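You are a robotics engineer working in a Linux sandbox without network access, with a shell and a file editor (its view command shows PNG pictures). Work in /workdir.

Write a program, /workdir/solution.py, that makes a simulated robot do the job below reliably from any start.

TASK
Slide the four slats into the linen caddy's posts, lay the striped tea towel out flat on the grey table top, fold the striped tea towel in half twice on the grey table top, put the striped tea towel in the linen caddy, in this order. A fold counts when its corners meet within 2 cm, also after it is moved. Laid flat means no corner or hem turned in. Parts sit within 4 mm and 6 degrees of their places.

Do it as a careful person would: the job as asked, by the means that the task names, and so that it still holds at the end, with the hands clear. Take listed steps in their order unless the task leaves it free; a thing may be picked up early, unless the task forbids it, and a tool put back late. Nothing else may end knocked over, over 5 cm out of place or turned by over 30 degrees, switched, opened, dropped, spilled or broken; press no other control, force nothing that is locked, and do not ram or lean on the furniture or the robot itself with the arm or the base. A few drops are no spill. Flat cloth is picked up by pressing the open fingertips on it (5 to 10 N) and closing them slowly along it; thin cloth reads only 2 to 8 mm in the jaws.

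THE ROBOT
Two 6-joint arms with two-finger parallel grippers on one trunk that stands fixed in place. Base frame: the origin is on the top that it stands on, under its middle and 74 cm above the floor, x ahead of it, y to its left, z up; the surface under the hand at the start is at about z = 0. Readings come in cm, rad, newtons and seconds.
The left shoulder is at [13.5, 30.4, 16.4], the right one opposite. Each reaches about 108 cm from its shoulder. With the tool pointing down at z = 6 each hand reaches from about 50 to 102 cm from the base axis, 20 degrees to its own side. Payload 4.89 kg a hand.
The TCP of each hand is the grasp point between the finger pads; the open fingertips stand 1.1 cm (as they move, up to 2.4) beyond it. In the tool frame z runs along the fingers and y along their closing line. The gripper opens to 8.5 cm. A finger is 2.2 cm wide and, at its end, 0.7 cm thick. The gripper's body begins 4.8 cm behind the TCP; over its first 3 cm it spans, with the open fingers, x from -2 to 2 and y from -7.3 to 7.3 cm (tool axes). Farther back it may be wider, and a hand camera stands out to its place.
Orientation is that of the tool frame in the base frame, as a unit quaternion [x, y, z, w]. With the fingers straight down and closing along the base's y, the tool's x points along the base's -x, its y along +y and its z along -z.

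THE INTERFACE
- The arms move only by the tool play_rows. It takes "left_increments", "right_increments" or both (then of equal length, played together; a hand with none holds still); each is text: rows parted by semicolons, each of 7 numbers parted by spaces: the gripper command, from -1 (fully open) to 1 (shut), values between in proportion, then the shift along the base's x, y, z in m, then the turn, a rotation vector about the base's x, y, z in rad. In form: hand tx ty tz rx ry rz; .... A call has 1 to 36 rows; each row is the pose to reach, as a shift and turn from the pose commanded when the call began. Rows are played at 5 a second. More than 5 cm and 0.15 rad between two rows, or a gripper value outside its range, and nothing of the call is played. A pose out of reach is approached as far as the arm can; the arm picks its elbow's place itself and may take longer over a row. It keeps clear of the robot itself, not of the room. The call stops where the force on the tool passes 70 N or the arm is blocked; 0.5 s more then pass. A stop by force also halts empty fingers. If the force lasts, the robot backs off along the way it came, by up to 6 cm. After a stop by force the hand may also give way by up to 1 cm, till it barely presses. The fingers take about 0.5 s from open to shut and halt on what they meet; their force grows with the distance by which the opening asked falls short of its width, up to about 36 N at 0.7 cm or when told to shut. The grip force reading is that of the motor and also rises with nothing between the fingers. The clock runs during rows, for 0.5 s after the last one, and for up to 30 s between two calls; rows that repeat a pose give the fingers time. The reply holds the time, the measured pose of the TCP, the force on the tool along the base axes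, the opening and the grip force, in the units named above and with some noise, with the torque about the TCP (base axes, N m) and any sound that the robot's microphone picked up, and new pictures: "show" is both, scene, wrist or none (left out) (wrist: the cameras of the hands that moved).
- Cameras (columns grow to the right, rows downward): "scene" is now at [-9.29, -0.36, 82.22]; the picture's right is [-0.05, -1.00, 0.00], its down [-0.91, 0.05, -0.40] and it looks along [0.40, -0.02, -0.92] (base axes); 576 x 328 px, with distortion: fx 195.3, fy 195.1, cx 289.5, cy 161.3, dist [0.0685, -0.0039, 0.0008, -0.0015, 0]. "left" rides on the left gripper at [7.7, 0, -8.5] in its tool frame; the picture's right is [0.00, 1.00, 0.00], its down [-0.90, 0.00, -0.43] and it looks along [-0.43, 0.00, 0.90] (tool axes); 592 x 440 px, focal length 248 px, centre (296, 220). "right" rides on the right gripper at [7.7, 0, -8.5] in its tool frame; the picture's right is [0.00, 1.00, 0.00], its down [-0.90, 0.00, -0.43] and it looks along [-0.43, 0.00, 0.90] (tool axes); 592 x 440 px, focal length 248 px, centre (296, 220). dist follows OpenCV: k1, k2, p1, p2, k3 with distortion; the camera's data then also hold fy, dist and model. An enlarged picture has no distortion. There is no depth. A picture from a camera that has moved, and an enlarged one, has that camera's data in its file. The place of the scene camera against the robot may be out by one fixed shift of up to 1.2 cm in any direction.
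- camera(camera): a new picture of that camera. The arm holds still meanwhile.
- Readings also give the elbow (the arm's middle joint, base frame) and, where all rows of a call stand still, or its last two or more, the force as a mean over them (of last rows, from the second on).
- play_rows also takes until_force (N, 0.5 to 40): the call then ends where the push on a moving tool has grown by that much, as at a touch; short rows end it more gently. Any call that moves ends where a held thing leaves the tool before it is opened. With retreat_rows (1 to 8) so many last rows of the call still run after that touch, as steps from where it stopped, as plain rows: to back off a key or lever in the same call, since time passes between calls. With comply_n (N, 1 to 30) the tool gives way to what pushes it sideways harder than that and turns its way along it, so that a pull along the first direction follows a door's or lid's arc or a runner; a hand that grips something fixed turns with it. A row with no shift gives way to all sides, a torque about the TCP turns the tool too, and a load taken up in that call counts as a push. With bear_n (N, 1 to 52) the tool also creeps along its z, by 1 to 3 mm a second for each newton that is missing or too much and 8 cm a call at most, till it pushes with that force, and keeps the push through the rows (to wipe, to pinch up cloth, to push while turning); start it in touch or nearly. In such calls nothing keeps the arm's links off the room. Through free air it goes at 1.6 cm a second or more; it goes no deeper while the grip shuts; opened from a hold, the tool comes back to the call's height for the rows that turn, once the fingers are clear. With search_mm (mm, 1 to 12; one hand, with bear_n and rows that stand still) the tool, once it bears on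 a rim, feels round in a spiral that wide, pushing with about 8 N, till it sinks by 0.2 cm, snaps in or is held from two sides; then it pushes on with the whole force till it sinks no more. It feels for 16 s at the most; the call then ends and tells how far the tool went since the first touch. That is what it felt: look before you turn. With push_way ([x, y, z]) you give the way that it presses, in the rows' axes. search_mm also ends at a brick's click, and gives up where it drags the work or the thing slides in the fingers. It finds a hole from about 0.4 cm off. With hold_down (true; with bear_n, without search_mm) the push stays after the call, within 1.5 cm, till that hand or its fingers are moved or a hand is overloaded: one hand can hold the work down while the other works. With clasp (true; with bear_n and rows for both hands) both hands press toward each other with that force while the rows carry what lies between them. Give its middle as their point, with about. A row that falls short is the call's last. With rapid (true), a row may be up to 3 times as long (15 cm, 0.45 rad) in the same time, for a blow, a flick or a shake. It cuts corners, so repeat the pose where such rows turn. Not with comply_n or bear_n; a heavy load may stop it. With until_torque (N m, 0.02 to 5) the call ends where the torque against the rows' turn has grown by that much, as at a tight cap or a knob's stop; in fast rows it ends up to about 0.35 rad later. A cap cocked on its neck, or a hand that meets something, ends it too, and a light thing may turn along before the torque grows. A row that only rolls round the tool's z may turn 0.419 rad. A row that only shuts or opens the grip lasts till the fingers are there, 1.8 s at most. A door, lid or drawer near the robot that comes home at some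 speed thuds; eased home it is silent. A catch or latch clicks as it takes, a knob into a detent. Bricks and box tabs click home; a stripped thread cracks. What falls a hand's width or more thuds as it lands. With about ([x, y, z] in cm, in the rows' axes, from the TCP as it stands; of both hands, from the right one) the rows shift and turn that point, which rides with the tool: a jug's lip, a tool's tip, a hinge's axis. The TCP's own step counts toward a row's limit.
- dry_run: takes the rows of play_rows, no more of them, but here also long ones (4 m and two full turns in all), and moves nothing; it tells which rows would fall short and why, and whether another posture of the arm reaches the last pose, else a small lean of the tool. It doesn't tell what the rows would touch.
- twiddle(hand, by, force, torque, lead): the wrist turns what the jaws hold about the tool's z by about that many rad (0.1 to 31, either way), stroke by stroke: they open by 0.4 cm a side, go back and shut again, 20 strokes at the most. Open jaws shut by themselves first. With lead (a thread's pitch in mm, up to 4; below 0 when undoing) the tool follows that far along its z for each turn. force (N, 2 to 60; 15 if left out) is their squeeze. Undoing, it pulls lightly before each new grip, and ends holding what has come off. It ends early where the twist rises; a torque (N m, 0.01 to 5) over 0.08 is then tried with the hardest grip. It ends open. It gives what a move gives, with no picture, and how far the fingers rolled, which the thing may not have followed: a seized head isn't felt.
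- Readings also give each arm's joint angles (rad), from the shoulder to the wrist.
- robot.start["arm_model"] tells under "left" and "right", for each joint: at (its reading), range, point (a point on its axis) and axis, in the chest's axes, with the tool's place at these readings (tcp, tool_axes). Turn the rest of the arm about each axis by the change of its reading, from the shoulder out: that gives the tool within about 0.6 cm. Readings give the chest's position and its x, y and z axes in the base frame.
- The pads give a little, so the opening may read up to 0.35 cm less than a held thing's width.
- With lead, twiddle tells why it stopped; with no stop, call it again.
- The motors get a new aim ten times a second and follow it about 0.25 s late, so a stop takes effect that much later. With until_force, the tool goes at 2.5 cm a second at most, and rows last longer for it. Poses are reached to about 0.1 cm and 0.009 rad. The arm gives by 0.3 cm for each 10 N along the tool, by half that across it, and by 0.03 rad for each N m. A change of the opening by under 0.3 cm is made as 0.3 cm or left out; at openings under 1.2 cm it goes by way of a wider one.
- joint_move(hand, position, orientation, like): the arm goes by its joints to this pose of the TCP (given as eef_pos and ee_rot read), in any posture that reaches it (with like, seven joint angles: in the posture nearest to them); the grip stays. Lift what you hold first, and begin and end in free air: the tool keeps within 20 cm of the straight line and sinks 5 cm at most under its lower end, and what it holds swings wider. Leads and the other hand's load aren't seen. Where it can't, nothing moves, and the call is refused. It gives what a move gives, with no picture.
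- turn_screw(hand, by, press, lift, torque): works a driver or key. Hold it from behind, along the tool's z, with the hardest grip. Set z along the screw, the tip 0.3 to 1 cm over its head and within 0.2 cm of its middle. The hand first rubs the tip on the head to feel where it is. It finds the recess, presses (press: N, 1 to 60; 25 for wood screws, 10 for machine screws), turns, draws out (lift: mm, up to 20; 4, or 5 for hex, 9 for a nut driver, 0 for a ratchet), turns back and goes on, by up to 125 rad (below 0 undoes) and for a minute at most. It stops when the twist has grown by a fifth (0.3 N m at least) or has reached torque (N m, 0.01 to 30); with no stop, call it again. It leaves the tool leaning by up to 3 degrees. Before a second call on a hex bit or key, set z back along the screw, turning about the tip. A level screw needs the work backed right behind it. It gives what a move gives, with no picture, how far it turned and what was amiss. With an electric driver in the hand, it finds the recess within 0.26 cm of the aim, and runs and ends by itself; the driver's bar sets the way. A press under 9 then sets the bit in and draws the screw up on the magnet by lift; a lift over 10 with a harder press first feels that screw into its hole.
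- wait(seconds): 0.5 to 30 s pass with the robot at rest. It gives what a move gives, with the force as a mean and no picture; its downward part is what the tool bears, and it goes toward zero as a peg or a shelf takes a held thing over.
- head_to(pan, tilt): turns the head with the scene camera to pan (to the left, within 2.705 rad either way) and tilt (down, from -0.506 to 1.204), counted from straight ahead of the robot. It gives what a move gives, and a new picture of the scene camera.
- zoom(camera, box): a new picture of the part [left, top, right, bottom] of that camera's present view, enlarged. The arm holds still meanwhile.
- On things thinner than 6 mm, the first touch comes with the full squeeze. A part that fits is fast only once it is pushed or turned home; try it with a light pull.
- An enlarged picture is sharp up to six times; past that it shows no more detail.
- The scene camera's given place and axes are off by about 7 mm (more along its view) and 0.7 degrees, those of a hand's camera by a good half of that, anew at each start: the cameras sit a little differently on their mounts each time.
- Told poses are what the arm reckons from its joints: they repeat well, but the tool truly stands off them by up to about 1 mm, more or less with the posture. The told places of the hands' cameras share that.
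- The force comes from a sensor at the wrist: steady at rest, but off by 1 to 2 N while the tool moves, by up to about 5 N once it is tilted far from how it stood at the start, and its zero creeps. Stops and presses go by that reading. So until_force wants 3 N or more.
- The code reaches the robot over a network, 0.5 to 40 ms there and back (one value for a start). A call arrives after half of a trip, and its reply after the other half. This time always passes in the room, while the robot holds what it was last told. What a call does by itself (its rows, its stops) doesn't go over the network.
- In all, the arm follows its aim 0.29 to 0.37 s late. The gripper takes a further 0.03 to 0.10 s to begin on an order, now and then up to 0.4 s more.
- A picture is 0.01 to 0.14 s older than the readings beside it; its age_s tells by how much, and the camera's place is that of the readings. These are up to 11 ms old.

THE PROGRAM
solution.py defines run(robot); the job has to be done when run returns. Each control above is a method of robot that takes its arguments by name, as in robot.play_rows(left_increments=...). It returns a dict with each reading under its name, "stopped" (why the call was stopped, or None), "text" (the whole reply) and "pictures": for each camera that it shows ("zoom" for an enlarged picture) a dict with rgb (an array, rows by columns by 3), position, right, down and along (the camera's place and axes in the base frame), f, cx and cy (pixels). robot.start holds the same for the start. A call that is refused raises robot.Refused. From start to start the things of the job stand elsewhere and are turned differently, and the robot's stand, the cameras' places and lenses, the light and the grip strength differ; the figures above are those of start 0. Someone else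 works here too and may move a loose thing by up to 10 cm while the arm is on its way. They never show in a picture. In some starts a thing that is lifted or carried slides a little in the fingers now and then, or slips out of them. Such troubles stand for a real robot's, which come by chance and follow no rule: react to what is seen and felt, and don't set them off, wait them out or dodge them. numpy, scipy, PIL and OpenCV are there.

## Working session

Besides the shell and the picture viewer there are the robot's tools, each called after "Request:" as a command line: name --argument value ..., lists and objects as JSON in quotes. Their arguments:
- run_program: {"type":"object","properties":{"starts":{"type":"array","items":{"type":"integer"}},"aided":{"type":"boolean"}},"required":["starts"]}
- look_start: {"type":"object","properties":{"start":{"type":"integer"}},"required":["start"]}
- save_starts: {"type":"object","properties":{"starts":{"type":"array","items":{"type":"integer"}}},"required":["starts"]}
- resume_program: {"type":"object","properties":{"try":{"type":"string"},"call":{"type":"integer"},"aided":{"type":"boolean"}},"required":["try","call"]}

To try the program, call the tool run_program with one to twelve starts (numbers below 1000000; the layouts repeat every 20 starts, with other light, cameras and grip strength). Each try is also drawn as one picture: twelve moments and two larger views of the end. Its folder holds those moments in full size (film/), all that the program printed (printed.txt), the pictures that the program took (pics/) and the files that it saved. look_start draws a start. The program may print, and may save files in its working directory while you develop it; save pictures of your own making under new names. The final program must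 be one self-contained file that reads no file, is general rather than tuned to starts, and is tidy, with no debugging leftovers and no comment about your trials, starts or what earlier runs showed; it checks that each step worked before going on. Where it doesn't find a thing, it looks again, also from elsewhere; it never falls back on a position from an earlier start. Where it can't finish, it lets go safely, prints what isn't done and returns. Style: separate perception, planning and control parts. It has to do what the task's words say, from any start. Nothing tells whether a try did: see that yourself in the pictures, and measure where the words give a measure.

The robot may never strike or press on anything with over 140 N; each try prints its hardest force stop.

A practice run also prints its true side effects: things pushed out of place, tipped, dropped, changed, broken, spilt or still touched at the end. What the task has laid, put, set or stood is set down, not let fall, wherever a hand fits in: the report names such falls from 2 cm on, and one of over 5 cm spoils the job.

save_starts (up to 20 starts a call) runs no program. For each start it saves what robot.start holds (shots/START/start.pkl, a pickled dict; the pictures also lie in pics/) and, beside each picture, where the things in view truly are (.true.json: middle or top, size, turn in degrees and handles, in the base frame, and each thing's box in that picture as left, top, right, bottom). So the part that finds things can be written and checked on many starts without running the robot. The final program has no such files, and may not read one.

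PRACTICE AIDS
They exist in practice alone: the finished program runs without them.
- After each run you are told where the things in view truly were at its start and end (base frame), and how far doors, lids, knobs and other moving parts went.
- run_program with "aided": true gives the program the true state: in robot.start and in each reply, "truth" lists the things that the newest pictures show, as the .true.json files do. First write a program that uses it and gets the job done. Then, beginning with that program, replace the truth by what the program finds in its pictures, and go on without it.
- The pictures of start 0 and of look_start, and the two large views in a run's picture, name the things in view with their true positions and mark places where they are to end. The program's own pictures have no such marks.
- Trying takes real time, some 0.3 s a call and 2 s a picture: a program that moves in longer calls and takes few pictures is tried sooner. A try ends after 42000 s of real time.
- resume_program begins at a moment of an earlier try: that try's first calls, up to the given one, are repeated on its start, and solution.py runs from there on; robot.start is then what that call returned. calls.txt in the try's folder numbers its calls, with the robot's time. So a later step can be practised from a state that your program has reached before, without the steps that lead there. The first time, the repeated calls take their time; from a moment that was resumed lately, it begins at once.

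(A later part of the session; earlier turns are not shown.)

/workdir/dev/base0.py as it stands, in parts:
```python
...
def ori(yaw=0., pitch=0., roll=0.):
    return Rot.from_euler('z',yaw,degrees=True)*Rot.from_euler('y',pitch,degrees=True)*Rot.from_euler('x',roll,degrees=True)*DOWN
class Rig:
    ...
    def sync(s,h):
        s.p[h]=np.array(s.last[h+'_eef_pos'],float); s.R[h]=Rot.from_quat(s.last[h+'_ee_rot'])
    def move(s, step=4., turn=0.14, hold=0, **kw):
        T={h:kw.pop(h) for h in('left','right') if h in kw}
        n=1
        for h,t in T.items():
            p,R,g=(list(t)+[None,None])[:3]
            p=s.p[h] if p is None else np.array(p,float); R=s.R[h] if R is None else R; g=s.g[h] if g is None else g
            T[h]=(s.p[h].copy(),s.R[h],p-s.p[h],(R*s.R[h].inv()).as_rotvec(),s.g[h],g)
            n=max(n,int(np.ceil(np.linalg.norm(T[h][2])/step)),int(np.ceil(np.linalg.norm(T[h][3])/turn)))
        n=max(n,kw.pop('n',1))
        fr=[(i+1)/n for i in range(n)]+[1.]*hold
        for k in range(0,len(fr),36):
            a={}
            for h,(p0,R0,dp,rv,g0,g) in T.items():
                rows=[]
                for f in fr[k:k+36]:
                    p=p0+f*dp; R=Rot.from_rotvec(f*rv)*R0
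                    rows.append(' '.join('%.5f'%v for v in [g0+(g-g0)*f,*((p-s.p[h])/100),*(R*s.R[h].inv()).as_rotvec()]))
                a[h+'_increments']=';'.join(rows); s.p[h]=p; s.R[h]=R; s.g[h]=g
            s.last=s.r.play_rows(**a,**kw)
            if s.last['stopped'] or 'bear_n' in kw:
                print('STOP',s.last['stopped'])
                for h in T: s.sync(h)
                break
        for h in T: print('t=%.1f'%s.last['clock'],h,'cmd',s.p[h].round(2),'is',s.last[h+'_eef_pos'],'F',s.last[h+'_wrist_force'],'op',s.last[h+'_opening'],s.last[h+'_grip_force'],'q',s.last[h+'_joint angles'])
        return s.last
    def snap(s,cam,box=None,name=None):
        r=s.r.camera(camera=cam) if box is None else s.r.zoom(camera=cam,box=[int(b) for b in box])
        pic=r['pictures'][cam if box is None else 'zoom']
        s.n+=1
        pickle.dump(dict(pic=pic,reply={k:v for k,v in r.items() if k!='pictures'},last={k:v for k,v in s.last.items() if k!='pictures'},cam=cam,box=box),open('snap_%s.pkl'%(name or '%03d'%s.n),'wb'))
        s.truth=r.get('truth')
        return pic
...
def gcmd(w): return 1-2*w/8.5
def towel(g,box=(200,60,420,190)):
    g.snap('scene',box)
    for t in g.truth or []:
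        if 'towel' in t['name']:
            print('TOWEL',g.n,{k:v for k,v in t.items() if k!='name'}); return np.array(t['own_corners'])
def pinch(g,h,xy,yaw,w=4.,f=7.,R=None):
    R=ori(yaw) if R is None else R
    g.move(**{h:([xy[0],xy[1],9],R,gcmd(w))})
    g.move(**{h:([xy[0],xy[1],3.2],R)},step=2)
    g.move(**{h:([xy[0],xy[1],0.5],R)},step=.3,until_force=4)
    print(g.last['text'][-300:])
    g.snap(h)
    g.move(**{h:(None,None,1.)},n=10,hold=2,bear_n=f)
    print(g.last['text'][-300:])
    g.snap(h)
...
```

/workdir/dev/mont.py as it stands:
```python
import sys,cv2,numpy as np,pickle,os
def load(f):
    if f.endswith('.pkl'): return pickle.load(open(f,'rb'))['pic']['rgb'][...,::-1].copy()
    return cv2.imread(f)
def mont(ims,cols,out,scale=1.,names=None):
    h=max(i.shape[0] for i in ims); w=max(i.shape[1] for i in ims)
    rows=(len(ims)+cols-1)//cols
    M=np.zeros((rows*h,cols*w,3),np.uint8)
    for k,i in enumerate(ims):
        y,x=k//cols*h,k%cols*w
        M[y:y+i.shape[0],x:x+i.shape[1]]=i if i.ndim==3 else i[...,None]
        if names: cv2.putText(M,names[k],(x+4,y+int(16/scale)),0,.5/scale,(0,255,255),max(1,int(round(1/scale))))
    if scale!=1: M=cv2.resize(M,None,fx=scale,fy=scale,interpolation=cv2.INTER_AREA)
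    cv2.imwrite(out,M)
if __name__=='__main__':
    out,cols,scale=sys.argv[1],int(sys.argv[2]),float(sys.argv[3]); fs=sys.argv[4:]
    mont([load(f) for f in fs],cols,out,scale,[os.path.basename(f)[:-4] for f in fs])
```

```bash
cd /workdir; head -52 runs/004_start1/printed.txt | cut -c1-260; python3 dev/mont.py v/a.png 3 .8 runs/004_start1/snap_00[2-7].pkl
```

```text
t=3.0 left cmd [36. 10. 24.] is [35.89, 10.04, 23.97] F [-0.2, 0.4, -0.4] op 8.52 0.0 q [0.508, -0.145, 0.0, 1.981, 1.838, 1.574, 0.508]
t=3.0 right cmd [ 40. -45.  15.] is [40.01, -44.98, 15.01] F [0.4, 0.1, -0.1] op 8.52 0.1 q [-0.494, -0.332, 0.0, 2.361, 2.032, 1.566, -0.494]
DRY right [36, -51, 2.6] [0. 0. 0.] every row is in reach
DRY right [33, -51, 2.6] [0. 0. 0.] every row is in reach
DRY right [30, -51, 2.6] [0. 0. 0.] every row is in reach
DRY right [27, -51, 2.6] [0. 0. 0.] right hand would fall short: row 1 (row 1: the arm would meet the robot's body; short by 2.1 cm and 0.0 rad; no clear posture reaches the last pose from here; it does with the tool turned by [-0.262, 0.0, 0.0] rad about the 
DRY right [24, -51, 2.6] [0. 0. 0.] right hand would fall short: row 1 (row 1: the arm would meet the robot's body; short by 4.5 cm and 0.0 rad; another posture of the arm reaches the last pose)
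DRY right [36, -51, 2.6] [90.  0.  0.] every row is in reach
DRY right [33, -51, 2.6] [90.  0.  0.] every row is in reach
DRY right [30, -51, 2.6] [90.  0.  0.] every row is in reach
DRY right [27, -51, 2.6] [90.  0.  0.] right hand would fall short: row 1 (row 1: the arm would meet the robot's body; short by 2.1 cm and 0.175 rad; no clear posture reaches the last pose from here; it does with the tool turned by [-0.192, -0.192, 0.0] rad ab
DRY right [24, -51, 2.6] [90.  0.  0.] right hand would fall short: row 1 (row 1: the arm would meet the robot's body; short by 4.4 cm and 0.314 rad; another posture of the arm reaches the last pose)
DRY right [36, -51, 2.6] [-90.   0.   0.] every row is in reach
DRY right [33, -51, 2.6] [-90.   0.   0.] every row is in reach
DRY right [30, -51, 2.6] [-90.   0.   0.] every row is in reach
DRY right [27, -51, 2.6] [-90.   0.   0.] right hand would fall short: row 1 (row 1: the arm would meet the robot's body; short by 2.0 cm and 0.175 rad; no clear posture reaches the last pose from here; it does with the tool turned by [0.0, 0.262, 0.0] rad abo
DRY right [24, -51, 2.6] [-90.   0.   0.] right hand would fall short: row 1 (row 1: the arm would meet the robot's body; short by 4.6 cm and 0.332 rad; no clear posture reaches the last pose from here; it does with the tool turned by [0.0, 0.262, 0.0] rad abo
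DRY right [20, -20, 2.6] [0. 0. 0.] every row is in reach
DRY right [15, -10, 2.6] [0. 0. 0.] every row is in reach
DRY right [25, -30, 2.6] [0. 0. 0.] right hand would fall short: row 1 (row 1: the arm would meet the robot's body; short by 3.7 cm and 0.0 rad; no clear posture reaches the last pose from here; it does with the tool turned by [-0.262, 0.0, 0.0] rad about the 
DRY right [30, -51, 36] [0. 0. 0.] every row is in reach
DRY right [22, -51, 36] [0. 0. 0.] every row is in reach
DRY right [40, -15, 62] [0. 0. 0.] every row is in reach
DRY left [60, -10, 2.6] [0. 0. 0.] every row is in reach
DRY left [60, -30, 2.6] [0. 0. 0.] every row is in reach
DRY left [35, -40, 2.6] [0. 0. 0.] left hand would fall short: row 1 (row 1: the arm would meet the other arm; short by 3.7 cm and 0.0 rad; no clear posture reaches the last pose from here; it does with the tool turned by [-0.262, 0.0, 0.0] rad about the base 
DRY left [30, -8, 36] [0. 0. 0.] every row is in reach
DRY left [15, 0, 2.6] [0. 0. 0.] every row is in reach
t=4.5 left cmd [40. 25. 24.] is [39.92, 25.06, 23.99] F [-0.3, 0.7, -0.5] op 8.52 0.1 q [0.099, -0.305, 0.0, 2.1, 1.796, 1.567, 0.099]
TOWEL 1 {'centre': [44.3, -27.4, 2.1], 'corners': [[35.5, -34.8, 1.7], [53.1, -34.0, 0.1], [48.0, -17.8, 1.2], [35.9, -20.3, 0.1]], 'top_z': 6.2, 'own_corners': [[32.4, -29.8, 0.1], [35.9, -20.3, 0.1], [41.0, -20.1, 0.1], [53.1, -34.0, 0.1]], 'lies_open': 0.21
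t=6.7 right cmd [ 42.3 -21.1   9. ] is [42.28, -21.08, 9.01] F [0.6, -0.2, -0.4] op 3.55 0.1 q [0.201, 0.003, 0.0, 2.281, 2.281, 1.576, 0.548]
t=7.9 right cmd [ 42.3 -21.1   3.2] is [42.3, -21.07, 3.18] F [0.7, 1.3, -0.6] op 3.55 0.0 q [0.199, 0.14, 0.0, 2.347, 2.484, 1.573, 0.546]
STOP stopped in row 5 (right hand): the force on the tool changed by as much as was asked; the commanded pose now lies on the row's line, as far along as the tool got
t=9.5 right cmd [ 42.31 -21.09   2.5 ] is [42.31, -21.09, 2.5] F [-0.3, 0.1, 1.8] op 3.55 0.0 q [0.199, 0.157, 0.0, 2.354, 2.51, 1.573, 0.546]
 -3.491]
chest position: [0.01, -0.0, 16.4]
chest axes: [[1.0, 0.0, 0.0], [0.0, 1.0, 0.0], [0.0, 0.0, 1.0]]
head pan, tilt: [-0.25, 1.171]
stopped in row 5 (right hand): the force on the tool changed by as much as was asked; the commanded pose now lies on the row's line, as far along as the tool got
STOP None
t=18.0 right cmd [ 42.3  -21.05   2.57] is [42.3, -21.05, 2.57] F [0.6, 0.0, 2.7] op 0.0 35.6 q [0.197, 0.155, 0.0, 2.354, 2.51, 1.571, 0.545]
nt angles: [0.197, 0.155, 0.0, 2.354, 2.51, 1.571, 0.545]
right_elbow: [12.3, -39.99, 58.4]
right joints allow a turn about the tool's z of: [2.443, -3.491]
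chest position: [0.01, -0.0, 16.4]
chest axes: [[1.0, 0.0, 0.0001], [0.0, 1.0, -0.0001], [-0.0001, 0.0001, 1.0]]
head pan, tilt: [-0.25, 1.171]
STOP stopped in row 3 (right hand): the held thing left the tool; the commanded pose is now the measured one
t=19.1 right cmd [ 42.28 -21.07   7.46] is [42.28, -21.07, 7.46] F [0.4, 0.5, 0.0] op 0.0 35.2 q [0.197, 0.035, 0.0, 2.306, 2.34, 1.571, 0.545]
TOWEL 4 {'centre': [44.3, -27.4, 2.1], 'corners': [[33.6, -33.4, 1.4], [53.3, -34.1, 0.1], [48.1, -17.8, 1.3], [35.9, -20.3, 0.1]], 'top_z': 6.0, 'own_corners': [[32.4, -29.8, 0.1], [35.9, -20.3, 0.1], [40.6, -21.1, 0.1], [53.3, -34.1, 0.1]], 'lies_open': 0.21
t=22.9 right cmd [ 45. -45.  22.] is [44.98, -45.03, 21.97] F [0.5, 0.7, -0.5] op 0.0 35.2 q [-0.428, -0.258, 0.0, 2.122, 1.864, 1.569, -0.426]
TOWEL 5 {'centre': [44.3, -27.4, 2.1], 'corners': [[33.6, -33.4, 1.4], [53.3, -34.1, 0.1], [48.1, -17.8, 1.3], [35.9, -20.3, 0.1]], 'top_z': 6.0, 'own_corners': [[32.4, -29.8, 0.1], [35.9, -20.3, 0.1], [40.6, -21.1, 0.1], [53.3, -34.1, 0.1]], 'lies_open': 0.21
```

View /workdir/v/a.png

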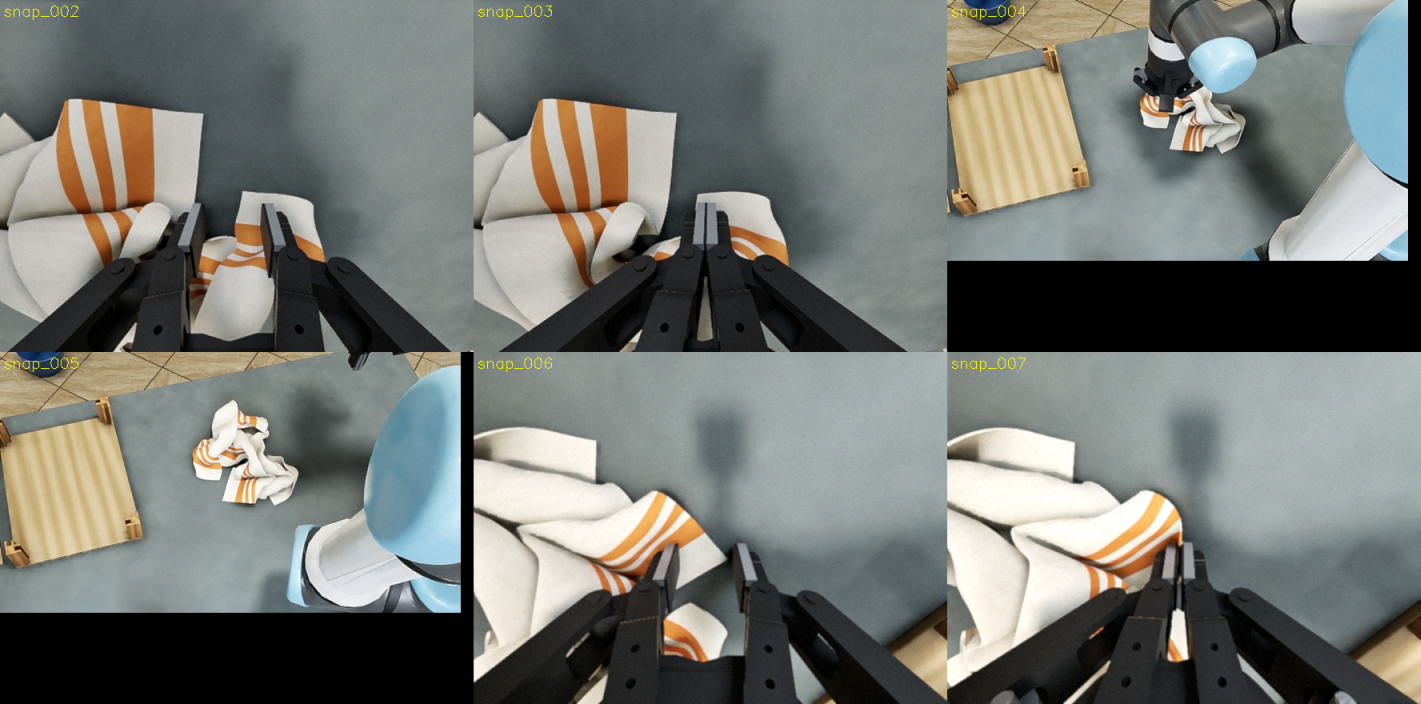

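```bash
cd /workdir && python3 - <<'EOF'
s=open('dev/base0.py').read()
a=s.index('def pinch'); b=s.index('def dry')
s=s[:a]+'''def pinch(g,h,xy,yaw,w=4.,f=7.,R=None,n=10,snap=True,z0=7,pre=0):
    R=ori(yaw) if R is None else R
    g.move(**{h:([xy[0],xy[1],z0],R,gcmd(w))})
    g.move(**{h:([xy[0],xy[1],3.1],R)},step=2)
    g.move(**{h:([xy[0],xy[1],0.5],R)},step=.3,until_force=4)
    if snap: g.snap(h)
    if pre: g.move(**{h:(None,)},n=pre,bear_n=f)
    g.move(**{h:(None,None,1.)},n=n,bear_n=f)
    if snap: g.snap(h)
    return g.last[h+'_opening']>0.05
'''+s[b:]
s=s.replace(",'q',s.last[h+'_joint angles'])",")").replace("if k!='name'}); return","if k in('top_z','own_corners','lies_open')}); return")
open('dev/base0.py','w').write(s)
EOF
cat > dev/e3.py <<'EOF'
def run(robot):
    g=Rig(robot); t0=time.time()
    g.move(right=([40,-45,15],ori(0)),left=([40,25,24],ori(0)))
    C=towel(g)
    for k in range(3):
        if pinch(g,'right',C[2][:2]+[2.2,0.8],-65,w=4.5,f=9): break
    g.move(right=(g.p['right']+[0,0,12],),step=2); towel(g)
    g.move(right=([45,-45,22],ori(0)),step=3); C=towel(g)
    for k in range(3):
        if pinch(g,'left',C[1][:2]+[0.5,-2.3],15,w=4.5,f=9): break
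    g.move(left=(g.p['left']+[0,0,12],),step=2)
    g.move(left=([36,-10,38],ori(0)),right=([36,-46,38],ori(0)),step=3); towel(g)
    for k in range(12):
        r=g.move(right=(g.p['right']+[0,-1,0],),hold=2)
        if r['right_wrist_force'][1]>3: break
    towel(g); g.snap('left'); g.snap('right')
    print(time.time()-t0)
    g.move(right=(g.p['right']+[0,1,0],))
    def both(d,**k): g.move(left=(g.p['left']+d,),right=(g.p['right']+d,),**k)
    both(np.array([-8,0,-3]),step=2)
    both(np.array([28,0,-28]),step=2); towel(g)
    both(np.array([6,0,-3.5]),step=1); towel(g)
    g.move(left=(None,None,gcmd(3.5)),right=(None,None,gcmd(3.5)),n=4); g.snap('left'); g.snap('right')
    both(np.array([0,0,20])); towel(g); g.snap('left'); g.snap('right')
    print(time.time()-t0)
EOF
cat dev/base0.py dev/e3.py > solution.py
```

```text
(no output)
```

Request:
run_program --starts '[1]' --aided true

```text
start 1: the program ran to its end; ended at 53 s after 38 calls; force stops 0; side effects: none; picture: runs/005_start1/film.png
truly, at the start (base frame, cm): linen caddy middle [46.4, 8.1, 3.2], turned 91.0 degrees; long green slat middle [46.7, 23.8, 3.3], turned -177.0 degrees; short green slat middle [46.6, 27.2, 3.3], turned -177.0 degrees; short green slat middle [46.4, 30.5, 3.3], turned -177.0 degrees; long green slat middle [46.2, 33.9, 3.3], turned -177.0 degrees; striped tea towel middle [44.3, -27.4, 2.1], its own corners [[32.4, -29.8, 0.1], [35.9, -20.3, 0.1], [41.0, -20.1, 0.1], [53.1, -34.0, 0.1]], 21% lying open; grey table top top [27.0, -11.0, 0.0], turned 90.0 degrees; linen caddy top [46.4, 8.1, 0.8], turned 91.0 degrees; slat rack middle [46.5, 28.9, 1.1], turned 93.0 degrees
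truly, at the end (base frame, cm): linen caddy middle [46.4, 8.1, 3.2], turned 91.0 degrees; long green slat middle [46.7, 23.8, 3.3], turned -177.0 degrees; short green slat middle [46.6, 27.2, 3.3], turned -177.0 degrees; short green slat middle [46.4, 30.5, 3.3], turned -177.0 degrees; striped tea towel middle [54.2, -31.1, 0.4], its own corners [[34.9, -11.9, 0.1], [63.4, -8.3, 0.7], [60.6, -49.6, 0.3], [46.7, -55.5, 0.5]], 77% lying open; grey table top top [27.0, -11.0, 0.0], turned 90.0 degrees; linen caddy top [46.4, 8.1, 0.8], turned 91.0 degrees
 0.1] op 4.49 0.1
STOP stopped in row 5 (left hand): the force on the tool changed by as much as was asked; the commanded pose now lies on the row's line, as far along as the tool got
t=20.9 left cmd [ 40.31 -23.82   2.38] is [40.31, -23.82, 2.38] F [-0.2, 0.5, 0.7] op 4.49 0.5
STOP None
t=29.0 left cmd [ 40.3  -23.83   2.58] is [40.3, -23.83, 2.58] F [0.3, -1.0, 8.1] op 0.32 5.2
t=30.9 left cmd [ 40.3  -23.83  14.58] is [40.26, -23.77, 14.13] F [-0.1, 0.3, -0.7] op 0.24 43.9
t=33.6 left cmd [ 36. -10.  38.] is [36.01, -9.96, 37.55] F [-0.3, -1.5, -0.6] op 0.24 44.2
t=33.6 right cmd [ 36. -46.  38.] is [35.85, -45.91, 37.65] F [0.3, 1.2, -1.0] op 0.2 43.8
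TOWEL 8 {'top_z': 38.9, 'own_corners': [[31.6, -8.9, 11.1], [36.3, -9.9, 35.5], [37.7, -48.5, 32.8], [36.2, -53.0, 16.4]], 'lies_open': 0.15}
t=34.9 right cmd [ 36. -47.  38.] is [35.87, -46.86, 37.64] F [0.2, 5.4, -0.2] op 0.2 43.6
TOWEL 9 {'top_z': 38.8, 'own_corners': [[33.5, -9.4, 11.0], [36.3, -10.0, 35.5], [37.9, -48.6, 32.1], [37.7, -52.6, 15.9]], 'lies_open': 0.14}
157.24548745155334
t=35.8 right cmd [ 36. -46.  38.] is [35.89, -45.96, 37.59] F [0.1, 0.7, -0.6] op 0.2 43.6
t=37.5 left cmd [ 28. -10.  35.] is [28.04, -9.9, 34.57] F [0.1, -0.5, -0.8] op 0.24 43.8
t=37.5 right cmd [ 28. -46.  35.] is [27.9, -45.9, 34.59] F [1.0, 1.4, -0.1] op 0.2 43.7
t=42.2 left cmd [ 56. -10.   7.] is [56.04, -9.9, 6.55] F [-0.2, -0.5, 0.0] op 0.24 43.9
t=42.2 right cmd [ 56. -46.   7.] is [55.89, -45.93, 6.6] F [0.0, 2.1, -0.2] op 0.2 43.6
TOWEL 12 {'top_z': 7.8, 'own_corners': [[34.5, -9.5, 0.1], [56.4, -9.8, 4.5], [58.2, -47.2, 1.2], [44.9, -53.7, 0.5]], 'lies_open': 0.62}
t=44.3 left cmd [ 62.  -10.    3.5] is [61.94, -9.93, 3.1] F [-0.7, -1.3, -0.2] op 0.24 44.0
t=44.3 right cmd [ 62.  -46.    3.5] is [61.88, -45.88, 3.15] F [-0.1, 1.7, 0.7] op 0.2 43.5
TOWEL 13 {'top_z': 4.4, 'own_corners': [[34.9, -11.9, 0.1], [62.3, -9.8, 1.0], [61.2, -47.7, 1.8], [46.7, -55.5, 0.5]], 'lies_open': 0.74}
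t=51.2 left cmd [ 62.  -10.    3.5] is [61.95, -9.92, 3.09] F [-0.5, 0.3, -0.1] op 3.49 0.0
t=51.2 right cmd [ 62.  -46.    3.5] is [61.83, -45.98, 3.12] F [0.4, 0.4, -0.7] op 3.52 0.0
t=53.0 left cmd [ 62.  -10.   23.5] is [62.01, -9.92, 23.05] F [-0.5, 0.1, -0.5] op 3.49 0.1
t=53.0 right cmd [ 62.  -46.   23.5] is [61.87, -45.97, 23.19] F [-0.1, 0.5, -0.1] op 3.52 0.0
TOWEL 16 {'top_z': 3.0, 'own_corners': [[34.9, -11.9, 0.1], [63.4, -8.3, 0.7], [60.6, -49.6, 0.3], [46.7, -55.5, 0.5]], 'lies_open': 0.77}
224.3813967704773
```

```bash
cd /workdir; head -16 runs/005_start1/printed.txt | cut -c1-260; python3 dev/mont.py v/a.png 4 .75 runs/005_start1/snap_00[235679].pkl runs/005_start1/snap_01[014568].pkl
```

```text
t=2.8 left cmd [40. 25. 24.] is [39.92, 25.03, 23.96] F [-0.4, 0.7, -0.5] op 8.52 0.1
t=2.8 right cmd [ 40. -45.  15.] is [40.03, -44.97, 15.02] F [0.6, 0.1, 0.5] op 8.52 0.1
TOWEL 1 {'top_z': 6.2, 'own_corners': [[32.4, -29.8, 0.1], [35.9, -20.3, 0.1], [41.0, -20.1, 0.1], [53.1, -34.0, 0.1]], 'lies_open': 0.21}
t=5.3 right cmd [ 43.2 -19.3   7. ] is [43.15, -19.28, 6.97] F [-0.1, 0.0, 0.1] op 4.49 0.0
t=6.3 right cmd [ 43.2 -19.3   3.1] is [43.18, -19.27, 3.15] F [0.8, 0.8, 0.5] op 4.49 0.0
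STOP stopped in row 5 (right hand): the force on the tool changed by as much as was asked; the commanded pose now lies on the row's line, as far along as the tool got
t=7.8 right cmd [ 43.19 -19.27   2.58] is [43.19, -19.27, 2.58] F [0.0, 0.2, 2.5] op 4.49 0.1
STOP None
t=10.5 right cmd [ 43.29 -19.3    2.71] is [43.29, -19.3, 2.71] F [0.3, 0.9, 8.1] op 0.2 43.8
t=12.4 right cmd [ 43.29 -19.3   14.71] is [43.21, -19.27, 14.32] F [0.7, 0.3, -0.8] op 0.2 43.9
TOWEL 4 {'top_z': 15.5, 'own_corners': [[32.4, -29.7, 0.1], [35.9, -20.3, 0.1], [41.9, -22.7, 9.8], [56.3, -22.7, 0.1]], 'lies_open': 0.21}
t=14.9 right cmd [ 45. -45.  22.] is [44.89, -44.98, 21.65] F [0.1, 0.6, -0.9] op 0.2 43.7
TOWEL 5 {'top_z': 22.9, 'own_corners': [[32.5, -29.6, 0.1], [39.8, -21.5, 0.1], [47.3, -47.4, 16.8], [47.8, -36.6, 1.4]], 'lies_open': 0.19}
t=18.2 left cmd [ 40.3 -23.8   7. ] is [40.26, -23.71, 6.97] F [-0.2, 0.7, -0.4] op 4.49 0.1
t=19.3 left cmd [ 40.3 -23.8   3.1] is [40.28, -23.75, 3.05] F [-0.2, 0.4, 0.1] op 4.49 0.1
STOP stopped in row 5 (left hand): the force on the tool changed by as much as was asked; the commanded pose now lies on the row's line, as far along as the tool got
```

View /workdir/v/a.png

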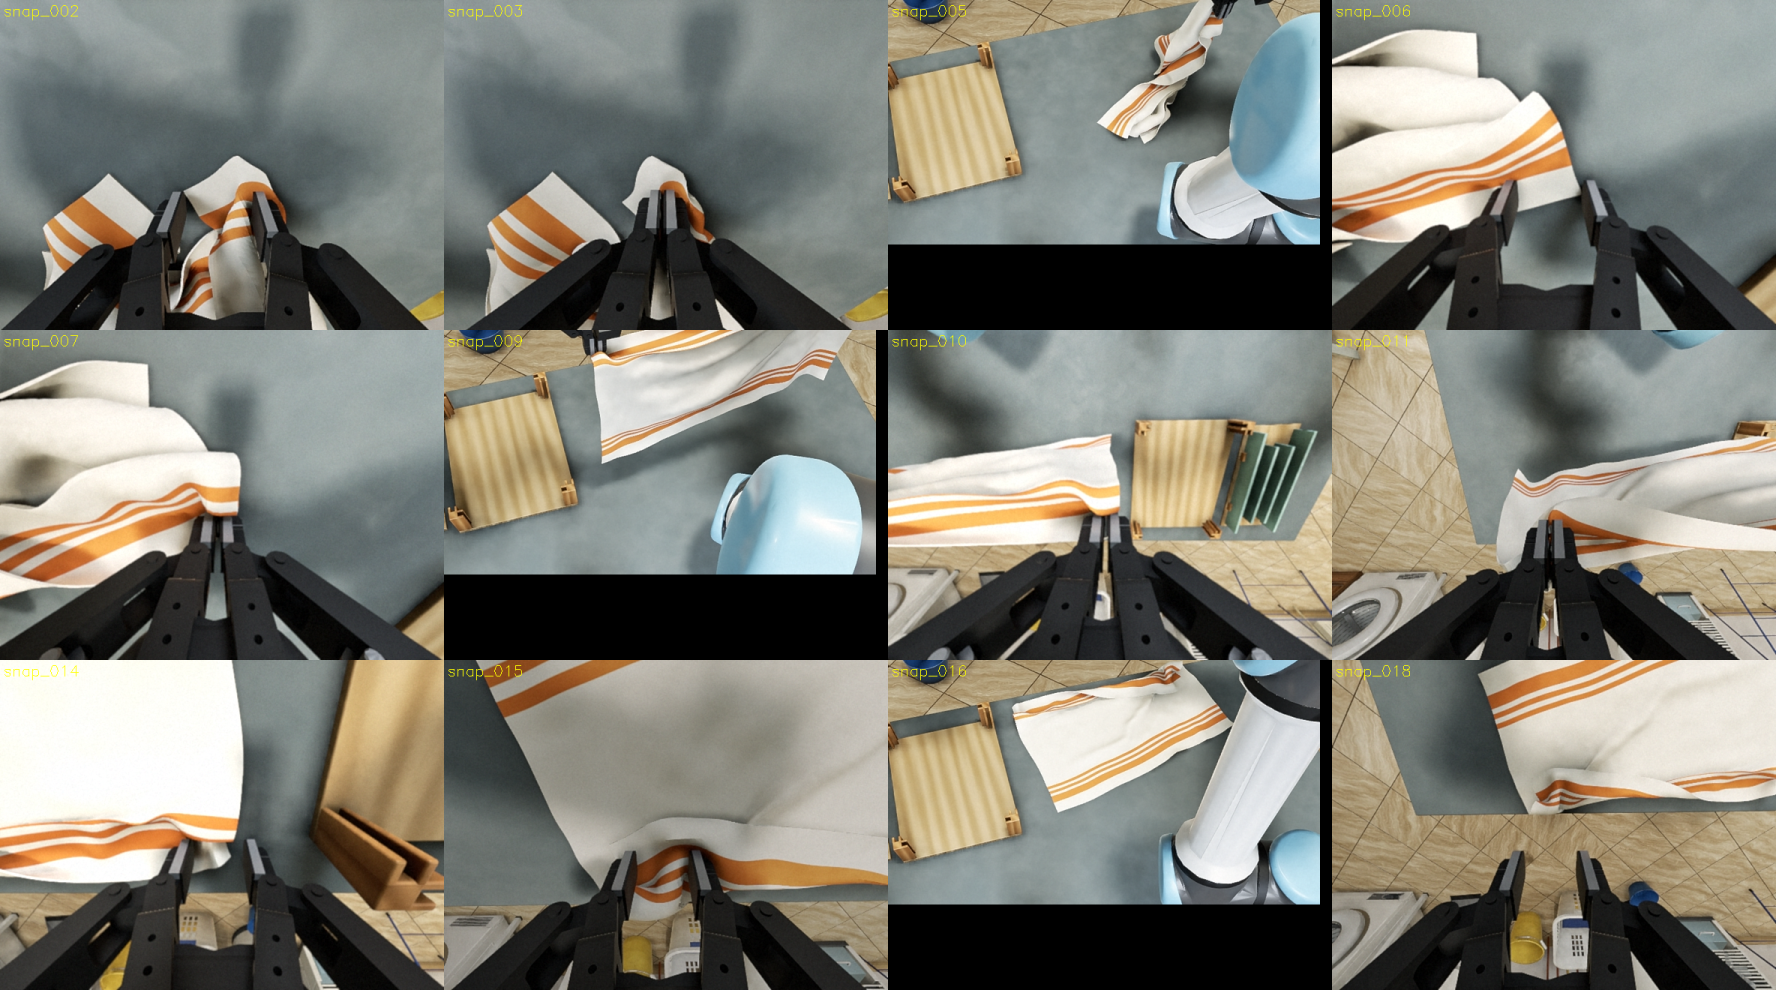

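```bash
cd /workdir && cat >> dev/base0.py <<'EOF'
def both(g,d,**k): return g.move(left=(g.p['left']+d,),right=(g.p['right']+d,),**k)
def unit(v): v=np.asarray(v,float); return v/np.linalg.norm(v)
def ang(v): return np.degrees(np.arctan2(v[1],v[0]))
def play(g,paths,**kw):
    """paths: hand -> list of (p,R,grip)"""
    n=len(next(iter(paths.values())))
    for k in range(0,n,36):
        a={}
        for h,P in paths.items():
            a[h+'_increments']=';'.join(' '.join('%.5f'%v for v in [gg,*((np.array(p)-g.p[h])/100),*(R*g.R[h].inv()).as_rotvec()]) for p,R,gg in P[k:k+36])
            p,R,gg=P[k:k+36][-1]; g.p[h]=np.array(p,float); g.R[h]=R; g.g[h]=gg
        g.last=g.r.play_rows(**a,**kw)
        if g.last['stopped'] or 'bear_n' in kw:
            print('STOP',g.last['stopped'])
            for h in paths: g.sync(h)
            break
    for h in paths: print('t=%.1f'%g.last['clock'],h,'cmd',g.p[h].round(2),'is',g.last[h+'_eef_pos'],'F',g.last[h+'_wrist_force'],'op',g.last[h+'_opening'],g.last[h+'_grip_force'])
EOF
cat > dev/e4.py <<'EOF'
def run(robot):
    g=Rig(robot); t0=time.time()
    C=towel(g)
    A,D=C[0][:2],C[3][:2]
    e=unit(D-A); n=np.array([-e[1],e[0]])
    print(e,n)
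    for k in range(3):
        if pinch(g,'left',A+1.5*e+1.3*n,ang(n)-90,w=4,f=9,n=4): break
    for k in range(3):
        if pinch(g,'right',D-1.8*e+1.3*n,ang(n)+90,w=4,f=9,n=4): break
    both(g,np.array([3,0,10]),step=2); towel(g)
    g.move(left=([54,-11,34],ori(-90)),right=([54,-51,34],ori(90)),step=3); towel(g)
    for k in range(12):
        r=g.move(right=(g.p['right']+[0,-1,0],),hold=2)
        if r['right_wrist_force'][1]>2: break
    towel(g); g.snap('left'); g.snap('right')
    print(time.time()-t0)
    g.move(right=(g.p['right']+[0,.7,0],))
    both(g,np.array([6,0,-2]),step=2)
    both(g,np.array([-24,0,-25]),step=2.5); towel(g)
    both(g,np.array([-5,0,-4]),step=1.5); towel(g)
    g.move(left=(None,None,gcmd(4)),right=(None,None,gcmd(4))); g.snap('left'); g.snap('right')
    both(g,np.array([0,0,20])); towel(g); g.snap('left'); g.snap('right')
    print(time.time()-t0)
EOF
cat dev/base0.py dev/e4.py > solution.py
```

```text
(no output)
```

Request:
resume_program --try "005_start1" --call 38 --aided true

```text
start 1: the program ran to its end; ended at 95 s after 36 calls; force stops 0; side effects: none; picture: runs/006_start1/film.png
truly, at the start (base frame, cm): linen caddy middle [46.4, 8.1, 3.2], turned 91.0 degrees; long green slat middle [46.7, 23.8, 3.3], turned -177.0 degrees; short green slat middle [46.6, 27.2, 3.3], turned -177.0 degrees; short green slat middle [46.4, 30.5, 3.3], turned -177.0 degrees; long green slat middle [46.2, 33.9, 3.3], turned -177.0 degrees; striped tea towel middle [44.3, -27.4, 2.1], its own corners [[32.4, -29.8, 0.1], [35.9, -20.3, 0.1], [41.0, -20.1, 0.1], [53.1, -34.0, 0.1]], 21% lying open; grey table top top [27.0, -11.0, 0.0], turned 90.0 degrees; linen caddy top [46.4, 8.1, 0.8], turned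 91.0 degrees; slat rack middle [46.5, 28.9, 1.1], turned 93.0 degrees
truly, at the end (base frame, cm): linen caddy middle [46.4, 8.1, 3.2], turned 91.0 degrees; long green slat middle [46.7, 23.8, 3.3], turned -177.0 degrees; short green slat middle [46.6, 27.2, 3.3], turned -177.0 degrees; short green slat middle [46.4, 30.5, 3.3], turned -177.0 degrees; long green slat middle [46.2, 33.9, 3.3], turned -177.0 degrees; striped tea towel middle [43.8, -33.2, 0.3], its own corners [[29.7, -9.9, 0.3], [58.4, -10.5, 0.6], [58.9, -55.4, 0.1], [28.5, -54.5, 1.0]], 96% lying open; grey table top top [27.0, -11.0, 0.0], turned 90.0 degrees; linen caddy top [46.4, 8.1, 0.8], turned 91.0 degrees
is [39.63, -13.03, 12.57] F [0.0, 0.5, -0.5] op 0.24 44.0
t=77.6 right cmd [ 50.65 -53.44  12.55] is [50.49, -53.4, 12.2] F [0.5, 0.4, -0.6] op 0.27 44.1
TOWEL 6 {'top_z': 11.5, 'own_corners': [[39.3, -11.9, 10.1], [63.7, -7.6, 0.6], [58.1, -50.5, 1.5], [50.7, -54.4, 10.6]], 'lies_open': 0.67}
t=80.4 left cmd [ 54. -11.  34.] is [54.04, -10.96, 33.98] F [-0.1, 0.3, -0.6] op 0.24 44.0
t=80.4 right cmd [ 54. -51.  34.] is [53.86, -50.96, 33.66] F [0.2, 0.3, -0.9] op 0.24 44.0
TOWEL 7 {'top_z': 32.9, 'own_corners': [[54.0, -9.7, 31.6], [56.6, -9.6, 3.4], [59.7, -52.5, 4.1], [53.8, -52.0, 32.1]], 'lies_open': 0.19}
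t=81.7 right cmd [ 54. -52.  34.] is [53.86, -51.98, 33.65] F [0.6, 0.2, -0.9] op 0.24 44.0
t=83.0 right cmd [ 54. -53.  34.] is [53.85, -52.93, 33.63] F [0.0, 0.8, -0.7] op 0.24 43.7
t=84.3 right cmd [ 54. -54.  34.] is [53.83, -54.01, 33.62] F [0.5, 2.1, -0.3] op 0.24 43.7
TOWEL 8 {'top_z': 32.9, 'own_corners': [[54.0, -9.8, 31.6], [53.7, -11.0, 3.3], [55.8, -55.2, 3.3], [53.8, -55.0, 32.0]], 'lies_open': 0.09}
138.69434928894043
t=85.2 right cmd [ 54.  -53.3  34. ] is [53.86, -53.28, 33.62] F [0.7, 0.1, -0.5] op 0.24 43.1
t=86.7 left cmd [ 60. -11.  32.] is [60.0, -10.98, 32.02] F [0.0, 0.0, -0.5] op 0.24 44.1
t=86.7 right cmd [ 60.  -53.3  32. ] is [59.92, -53.26, 31.66] F [0.1, 0.3, -0.3] op 0.24 43.7
t=90.2 left cmd [ 36. -11.   7.] is [35.97, -11.0, 6.98] F [0.1, 0.0, -0.2] op 0.24 43.3
t=90.2 right cmd [ 36.  -53.3   7. ] is [35.88, -53.33, 6.68] F [0.0, 0.4, 0.2] op 0.24 43.8
TOWEL 11 {'top_z': 5.9, 'own_corners': [[35.9, -9.8, 4.6], [58.4, -10.5, 0.6], [60.0, -54.6, 0.1], [35.8, -54.3, 5.1]], 'lies_open': 0.79}
t=91.9 left cmd [ 31. -11.   3.] is [30.98, -10.99, 3.07] F [0.0, 0.3, 0.0] op 0.24 43.6
t=91.9 right cmd [ 31.  -53.3   3. ] is [30.87, -53.26, 2.67] F [0.8, 0.8, 0.2] op 0.24 43.5
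TOWEL 12 {'top_z': 2.0, 'own_corners': [[31.0, -9.8, 0.7], [58.4, -10.5, 0.6], [58.8, -55.5, 0.1], [30.8, -54.3, 1.1]], 'lies_open': 0.94}
t=93.0 left cmd [ 31. -11.   3.] is [30.97, -10.99, 3.07] F [0.0, 0.4, 0.0] op 4.05 0.0
t=93.0 right cmd [ 31.  -53.3   3. ] is [30.87, -53.26, 2.66] F [0.5, 0.6, -0.2] op 4.05 0.0
t=94.8 left cmd [ 31. -11.  23.] is [31.01, -11.01, 22.99] F [0.1, 0.4, -0.4] op 4.05 0.1
t=94.8 right cmd [ 31.  -53.3  23. ] is [30.82, -53.22, 22.63] F [0.4, 0.4, -0.8] op 4.05 0.1
TOWEL 15 {'top_z': 1.8, 'own_corners': [[29.7, -9.9, 0.3], [58.4, -10.5, 0.6], [58.9, -55.4, 0.1], [28.5, -54.5, 1.0]], 'lies_open': 0.96}
188.33498764038086
```

```bash
cd /workdir; head -16 runs/006_start1/printed.txt | cut -c1-260; cat runs/006_start1/calls.txt | tail -5;  python3 dev/mont.py v/a.png 4 .75 runs/006_start1/snap_00[23459].pkl runs/006_start1/snap_01[034567].pkl
```

```text
TOWEL 1 {'top_z': 3.0, 'own_corners': [[34.9, -11.9, 0.1], [63.4, -8.3, 0.7], [60.6, -49.6, 0.3], [46.7, -55.5, 0.5]], 'lies_open': 0.77}
[ 0.26124359 -0.96527291] [0.96527291 0.26124359]
t=55.7 left cmd [ 36.55 -13.01   7.  ] is [36.53, -12.98, 7.03] F [-0.2, 0.6, -0.1] op 4.08 0.1
t=56.8 left cmd [ 36.55 -13.01   3.1 ] is [36.52, -12.98, 3.08] F [-0.4, 0.9, 0.1] op 4.08 0.0
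STOP stopped in row 5 (left hand): the force on the tool changed by as much as was asked; the commanded pose now lies on the row's line, as far along as the tool got
t=58.3 left cmd [ 36.52 -12.99   2.4 ] is [36.52, -12.99, 2.4] F [-0.6, 0.5, 1.1] op 4.08 0.1
STOP None
t=61.4 left cmd [ 36.63 -13.05   2.55] is [36.63, -13.05, 2.55] F [-0.5, 1.6, 9.4] op 0.24 43.9
t=65.6 right cmd [ 47.48 -53.42   7.  ] is [47.53, -53.42, 7.01] F [0.7, 0.8, 0.5] op 4.11 0.0
t=66.7 right cmd [ 47.48 -53.42   3.1 ] is [47.51, -53.4, 3.06] F [0.1, 0.2, 0.3] op 4.11 0.1
STOP stopped in row 5 (right hand): the force on the tool changed by as much as was asked; the commanded pose now lies on the row's line, as far along as the tool got
t=68.2 right cmd [ 47.59 -53.42   2.4 ] is [47.59, -53.42, 2.4] F [0.1, 0.3, 1.3] op 4.11 0.5
STOP None
t=75.7 right cmd [ 47.65 -53.44   2.55] is [47.65, -53.44, 2.55] F [1.0, 1.2, 9.9] op 0.27 44.0
t=77.6 left cmd [ 39.63 -13.05  12.55] is [39.63, -13.03, 12.57] F [0.0, 0.5, -0.5] op 0.24 44.0
t=77.6 right cmd [ 50.65 -53.44  12.55] is [50.49, -53.4, 12.2] F [0.5, 0.4, -0.6] op 0.27 44.1
70 93.0 s camera
71 94.8 s play_rows
72 94.8 s zoom
73 94.8 s camera
74 94.8 s camera
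```

View /workdir/v/a.png

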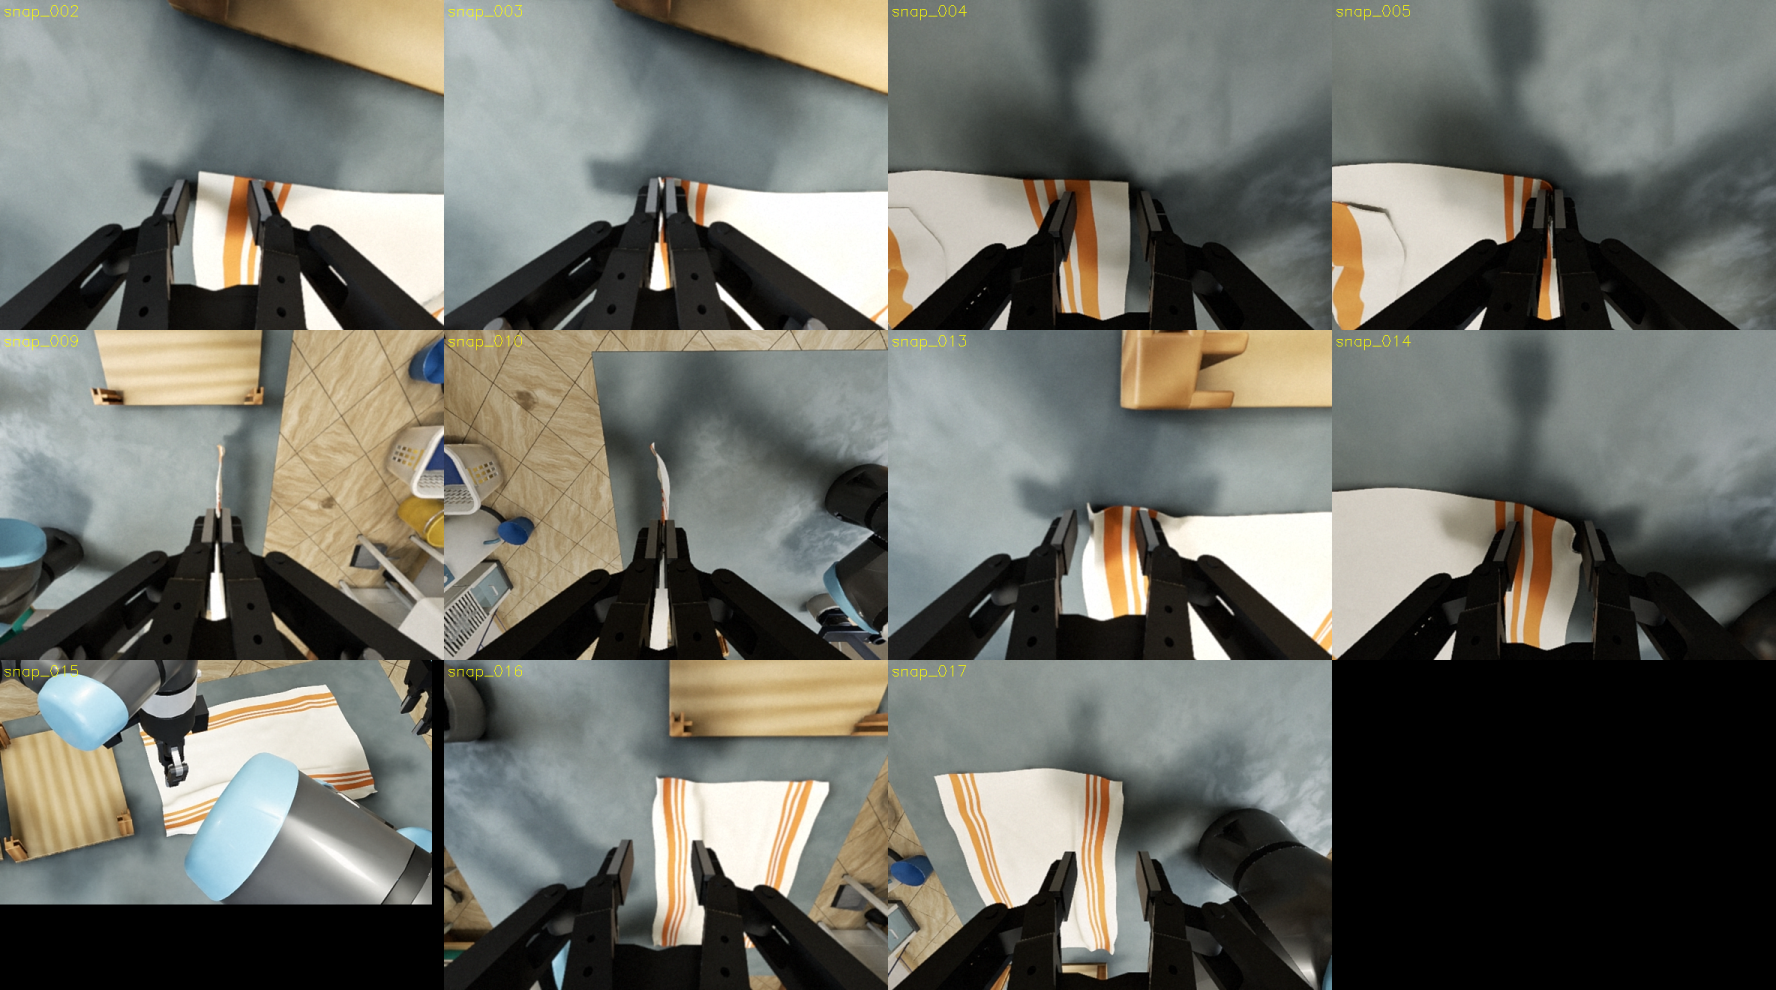

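```bash
cd /workdir && cat >> dev/base0.py <<'EOF'
TIP=2.45
def tcp(tip,R): return np.asarray(tip,float)-TIP*R.apply([0,0,1])
def lean(d,deg):
    """top of the gripper leans toward horizontal direction d"""
    return Rot.from_rotvec(np.radians(deg)*np.array([-d[1],d[0],0]))
EOF
cat > dev/e5.py <<'EOF'
def run(robot):
    g=Rig(robot); t0=time.time()
    C=towel(g)
    NL,FL,FR,NR=C[:,:2]
    e=unit(NR-NL); n=np.array([-e[1],e[0]])
    S={'left':NL+1.3*e+1.0*n,'right':NR-1.3*e+1.0*n}; T={'left':FL+1.3*e-.5*n,'right':FR-1.3*e-.5*n}
    Y={'left':ang(n)-90,'right':ang(n)+90}; L={'left':35,'right':0}
    for h in S:
        for k in range(3):
            if pinch(g,h,S[h],Y[h],w=3.5,f=9,n=3): break
    P={h:[] for h in S}
    for h in S:
        for s in np.linspace(0,1,19)[1:]:
            xy=S[h]+(T[h]-S[h])*(1-np.cos(np.pi*s))/2; z=.2+12*np.sin(np.pi*s)**1.5+.7*s
            R=lean(n,L[h]*s)*ori(Y[h]); P[h].append((tcp([*xy,z],R),R,1))
    play(g,{h:P[h][:9] for h in P}); towel(g); g.snap('left'); g.snap('right')
    play(g,{h:P[h][9:] for h in P}); towel(g); g.snap('left'); g.snap('right')
    g.move(left=(None,None,gcmd(2.5)),right=(None,None,gcmd(2.5))); g.snap('left'); g.snap('right'); towel(g)
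    both(g,np.array([2,0,3]),step=1)
    g.move(left=([52,-15,20],ori(-90)),right=([52,-50,20],ori(90))); towel(g); g.snap('left'); g.snap('right')
    print(time.time()-t0)
EOF
cat dev/base0.py dev/e5.py > solution.py
```

```text
(no output)
```

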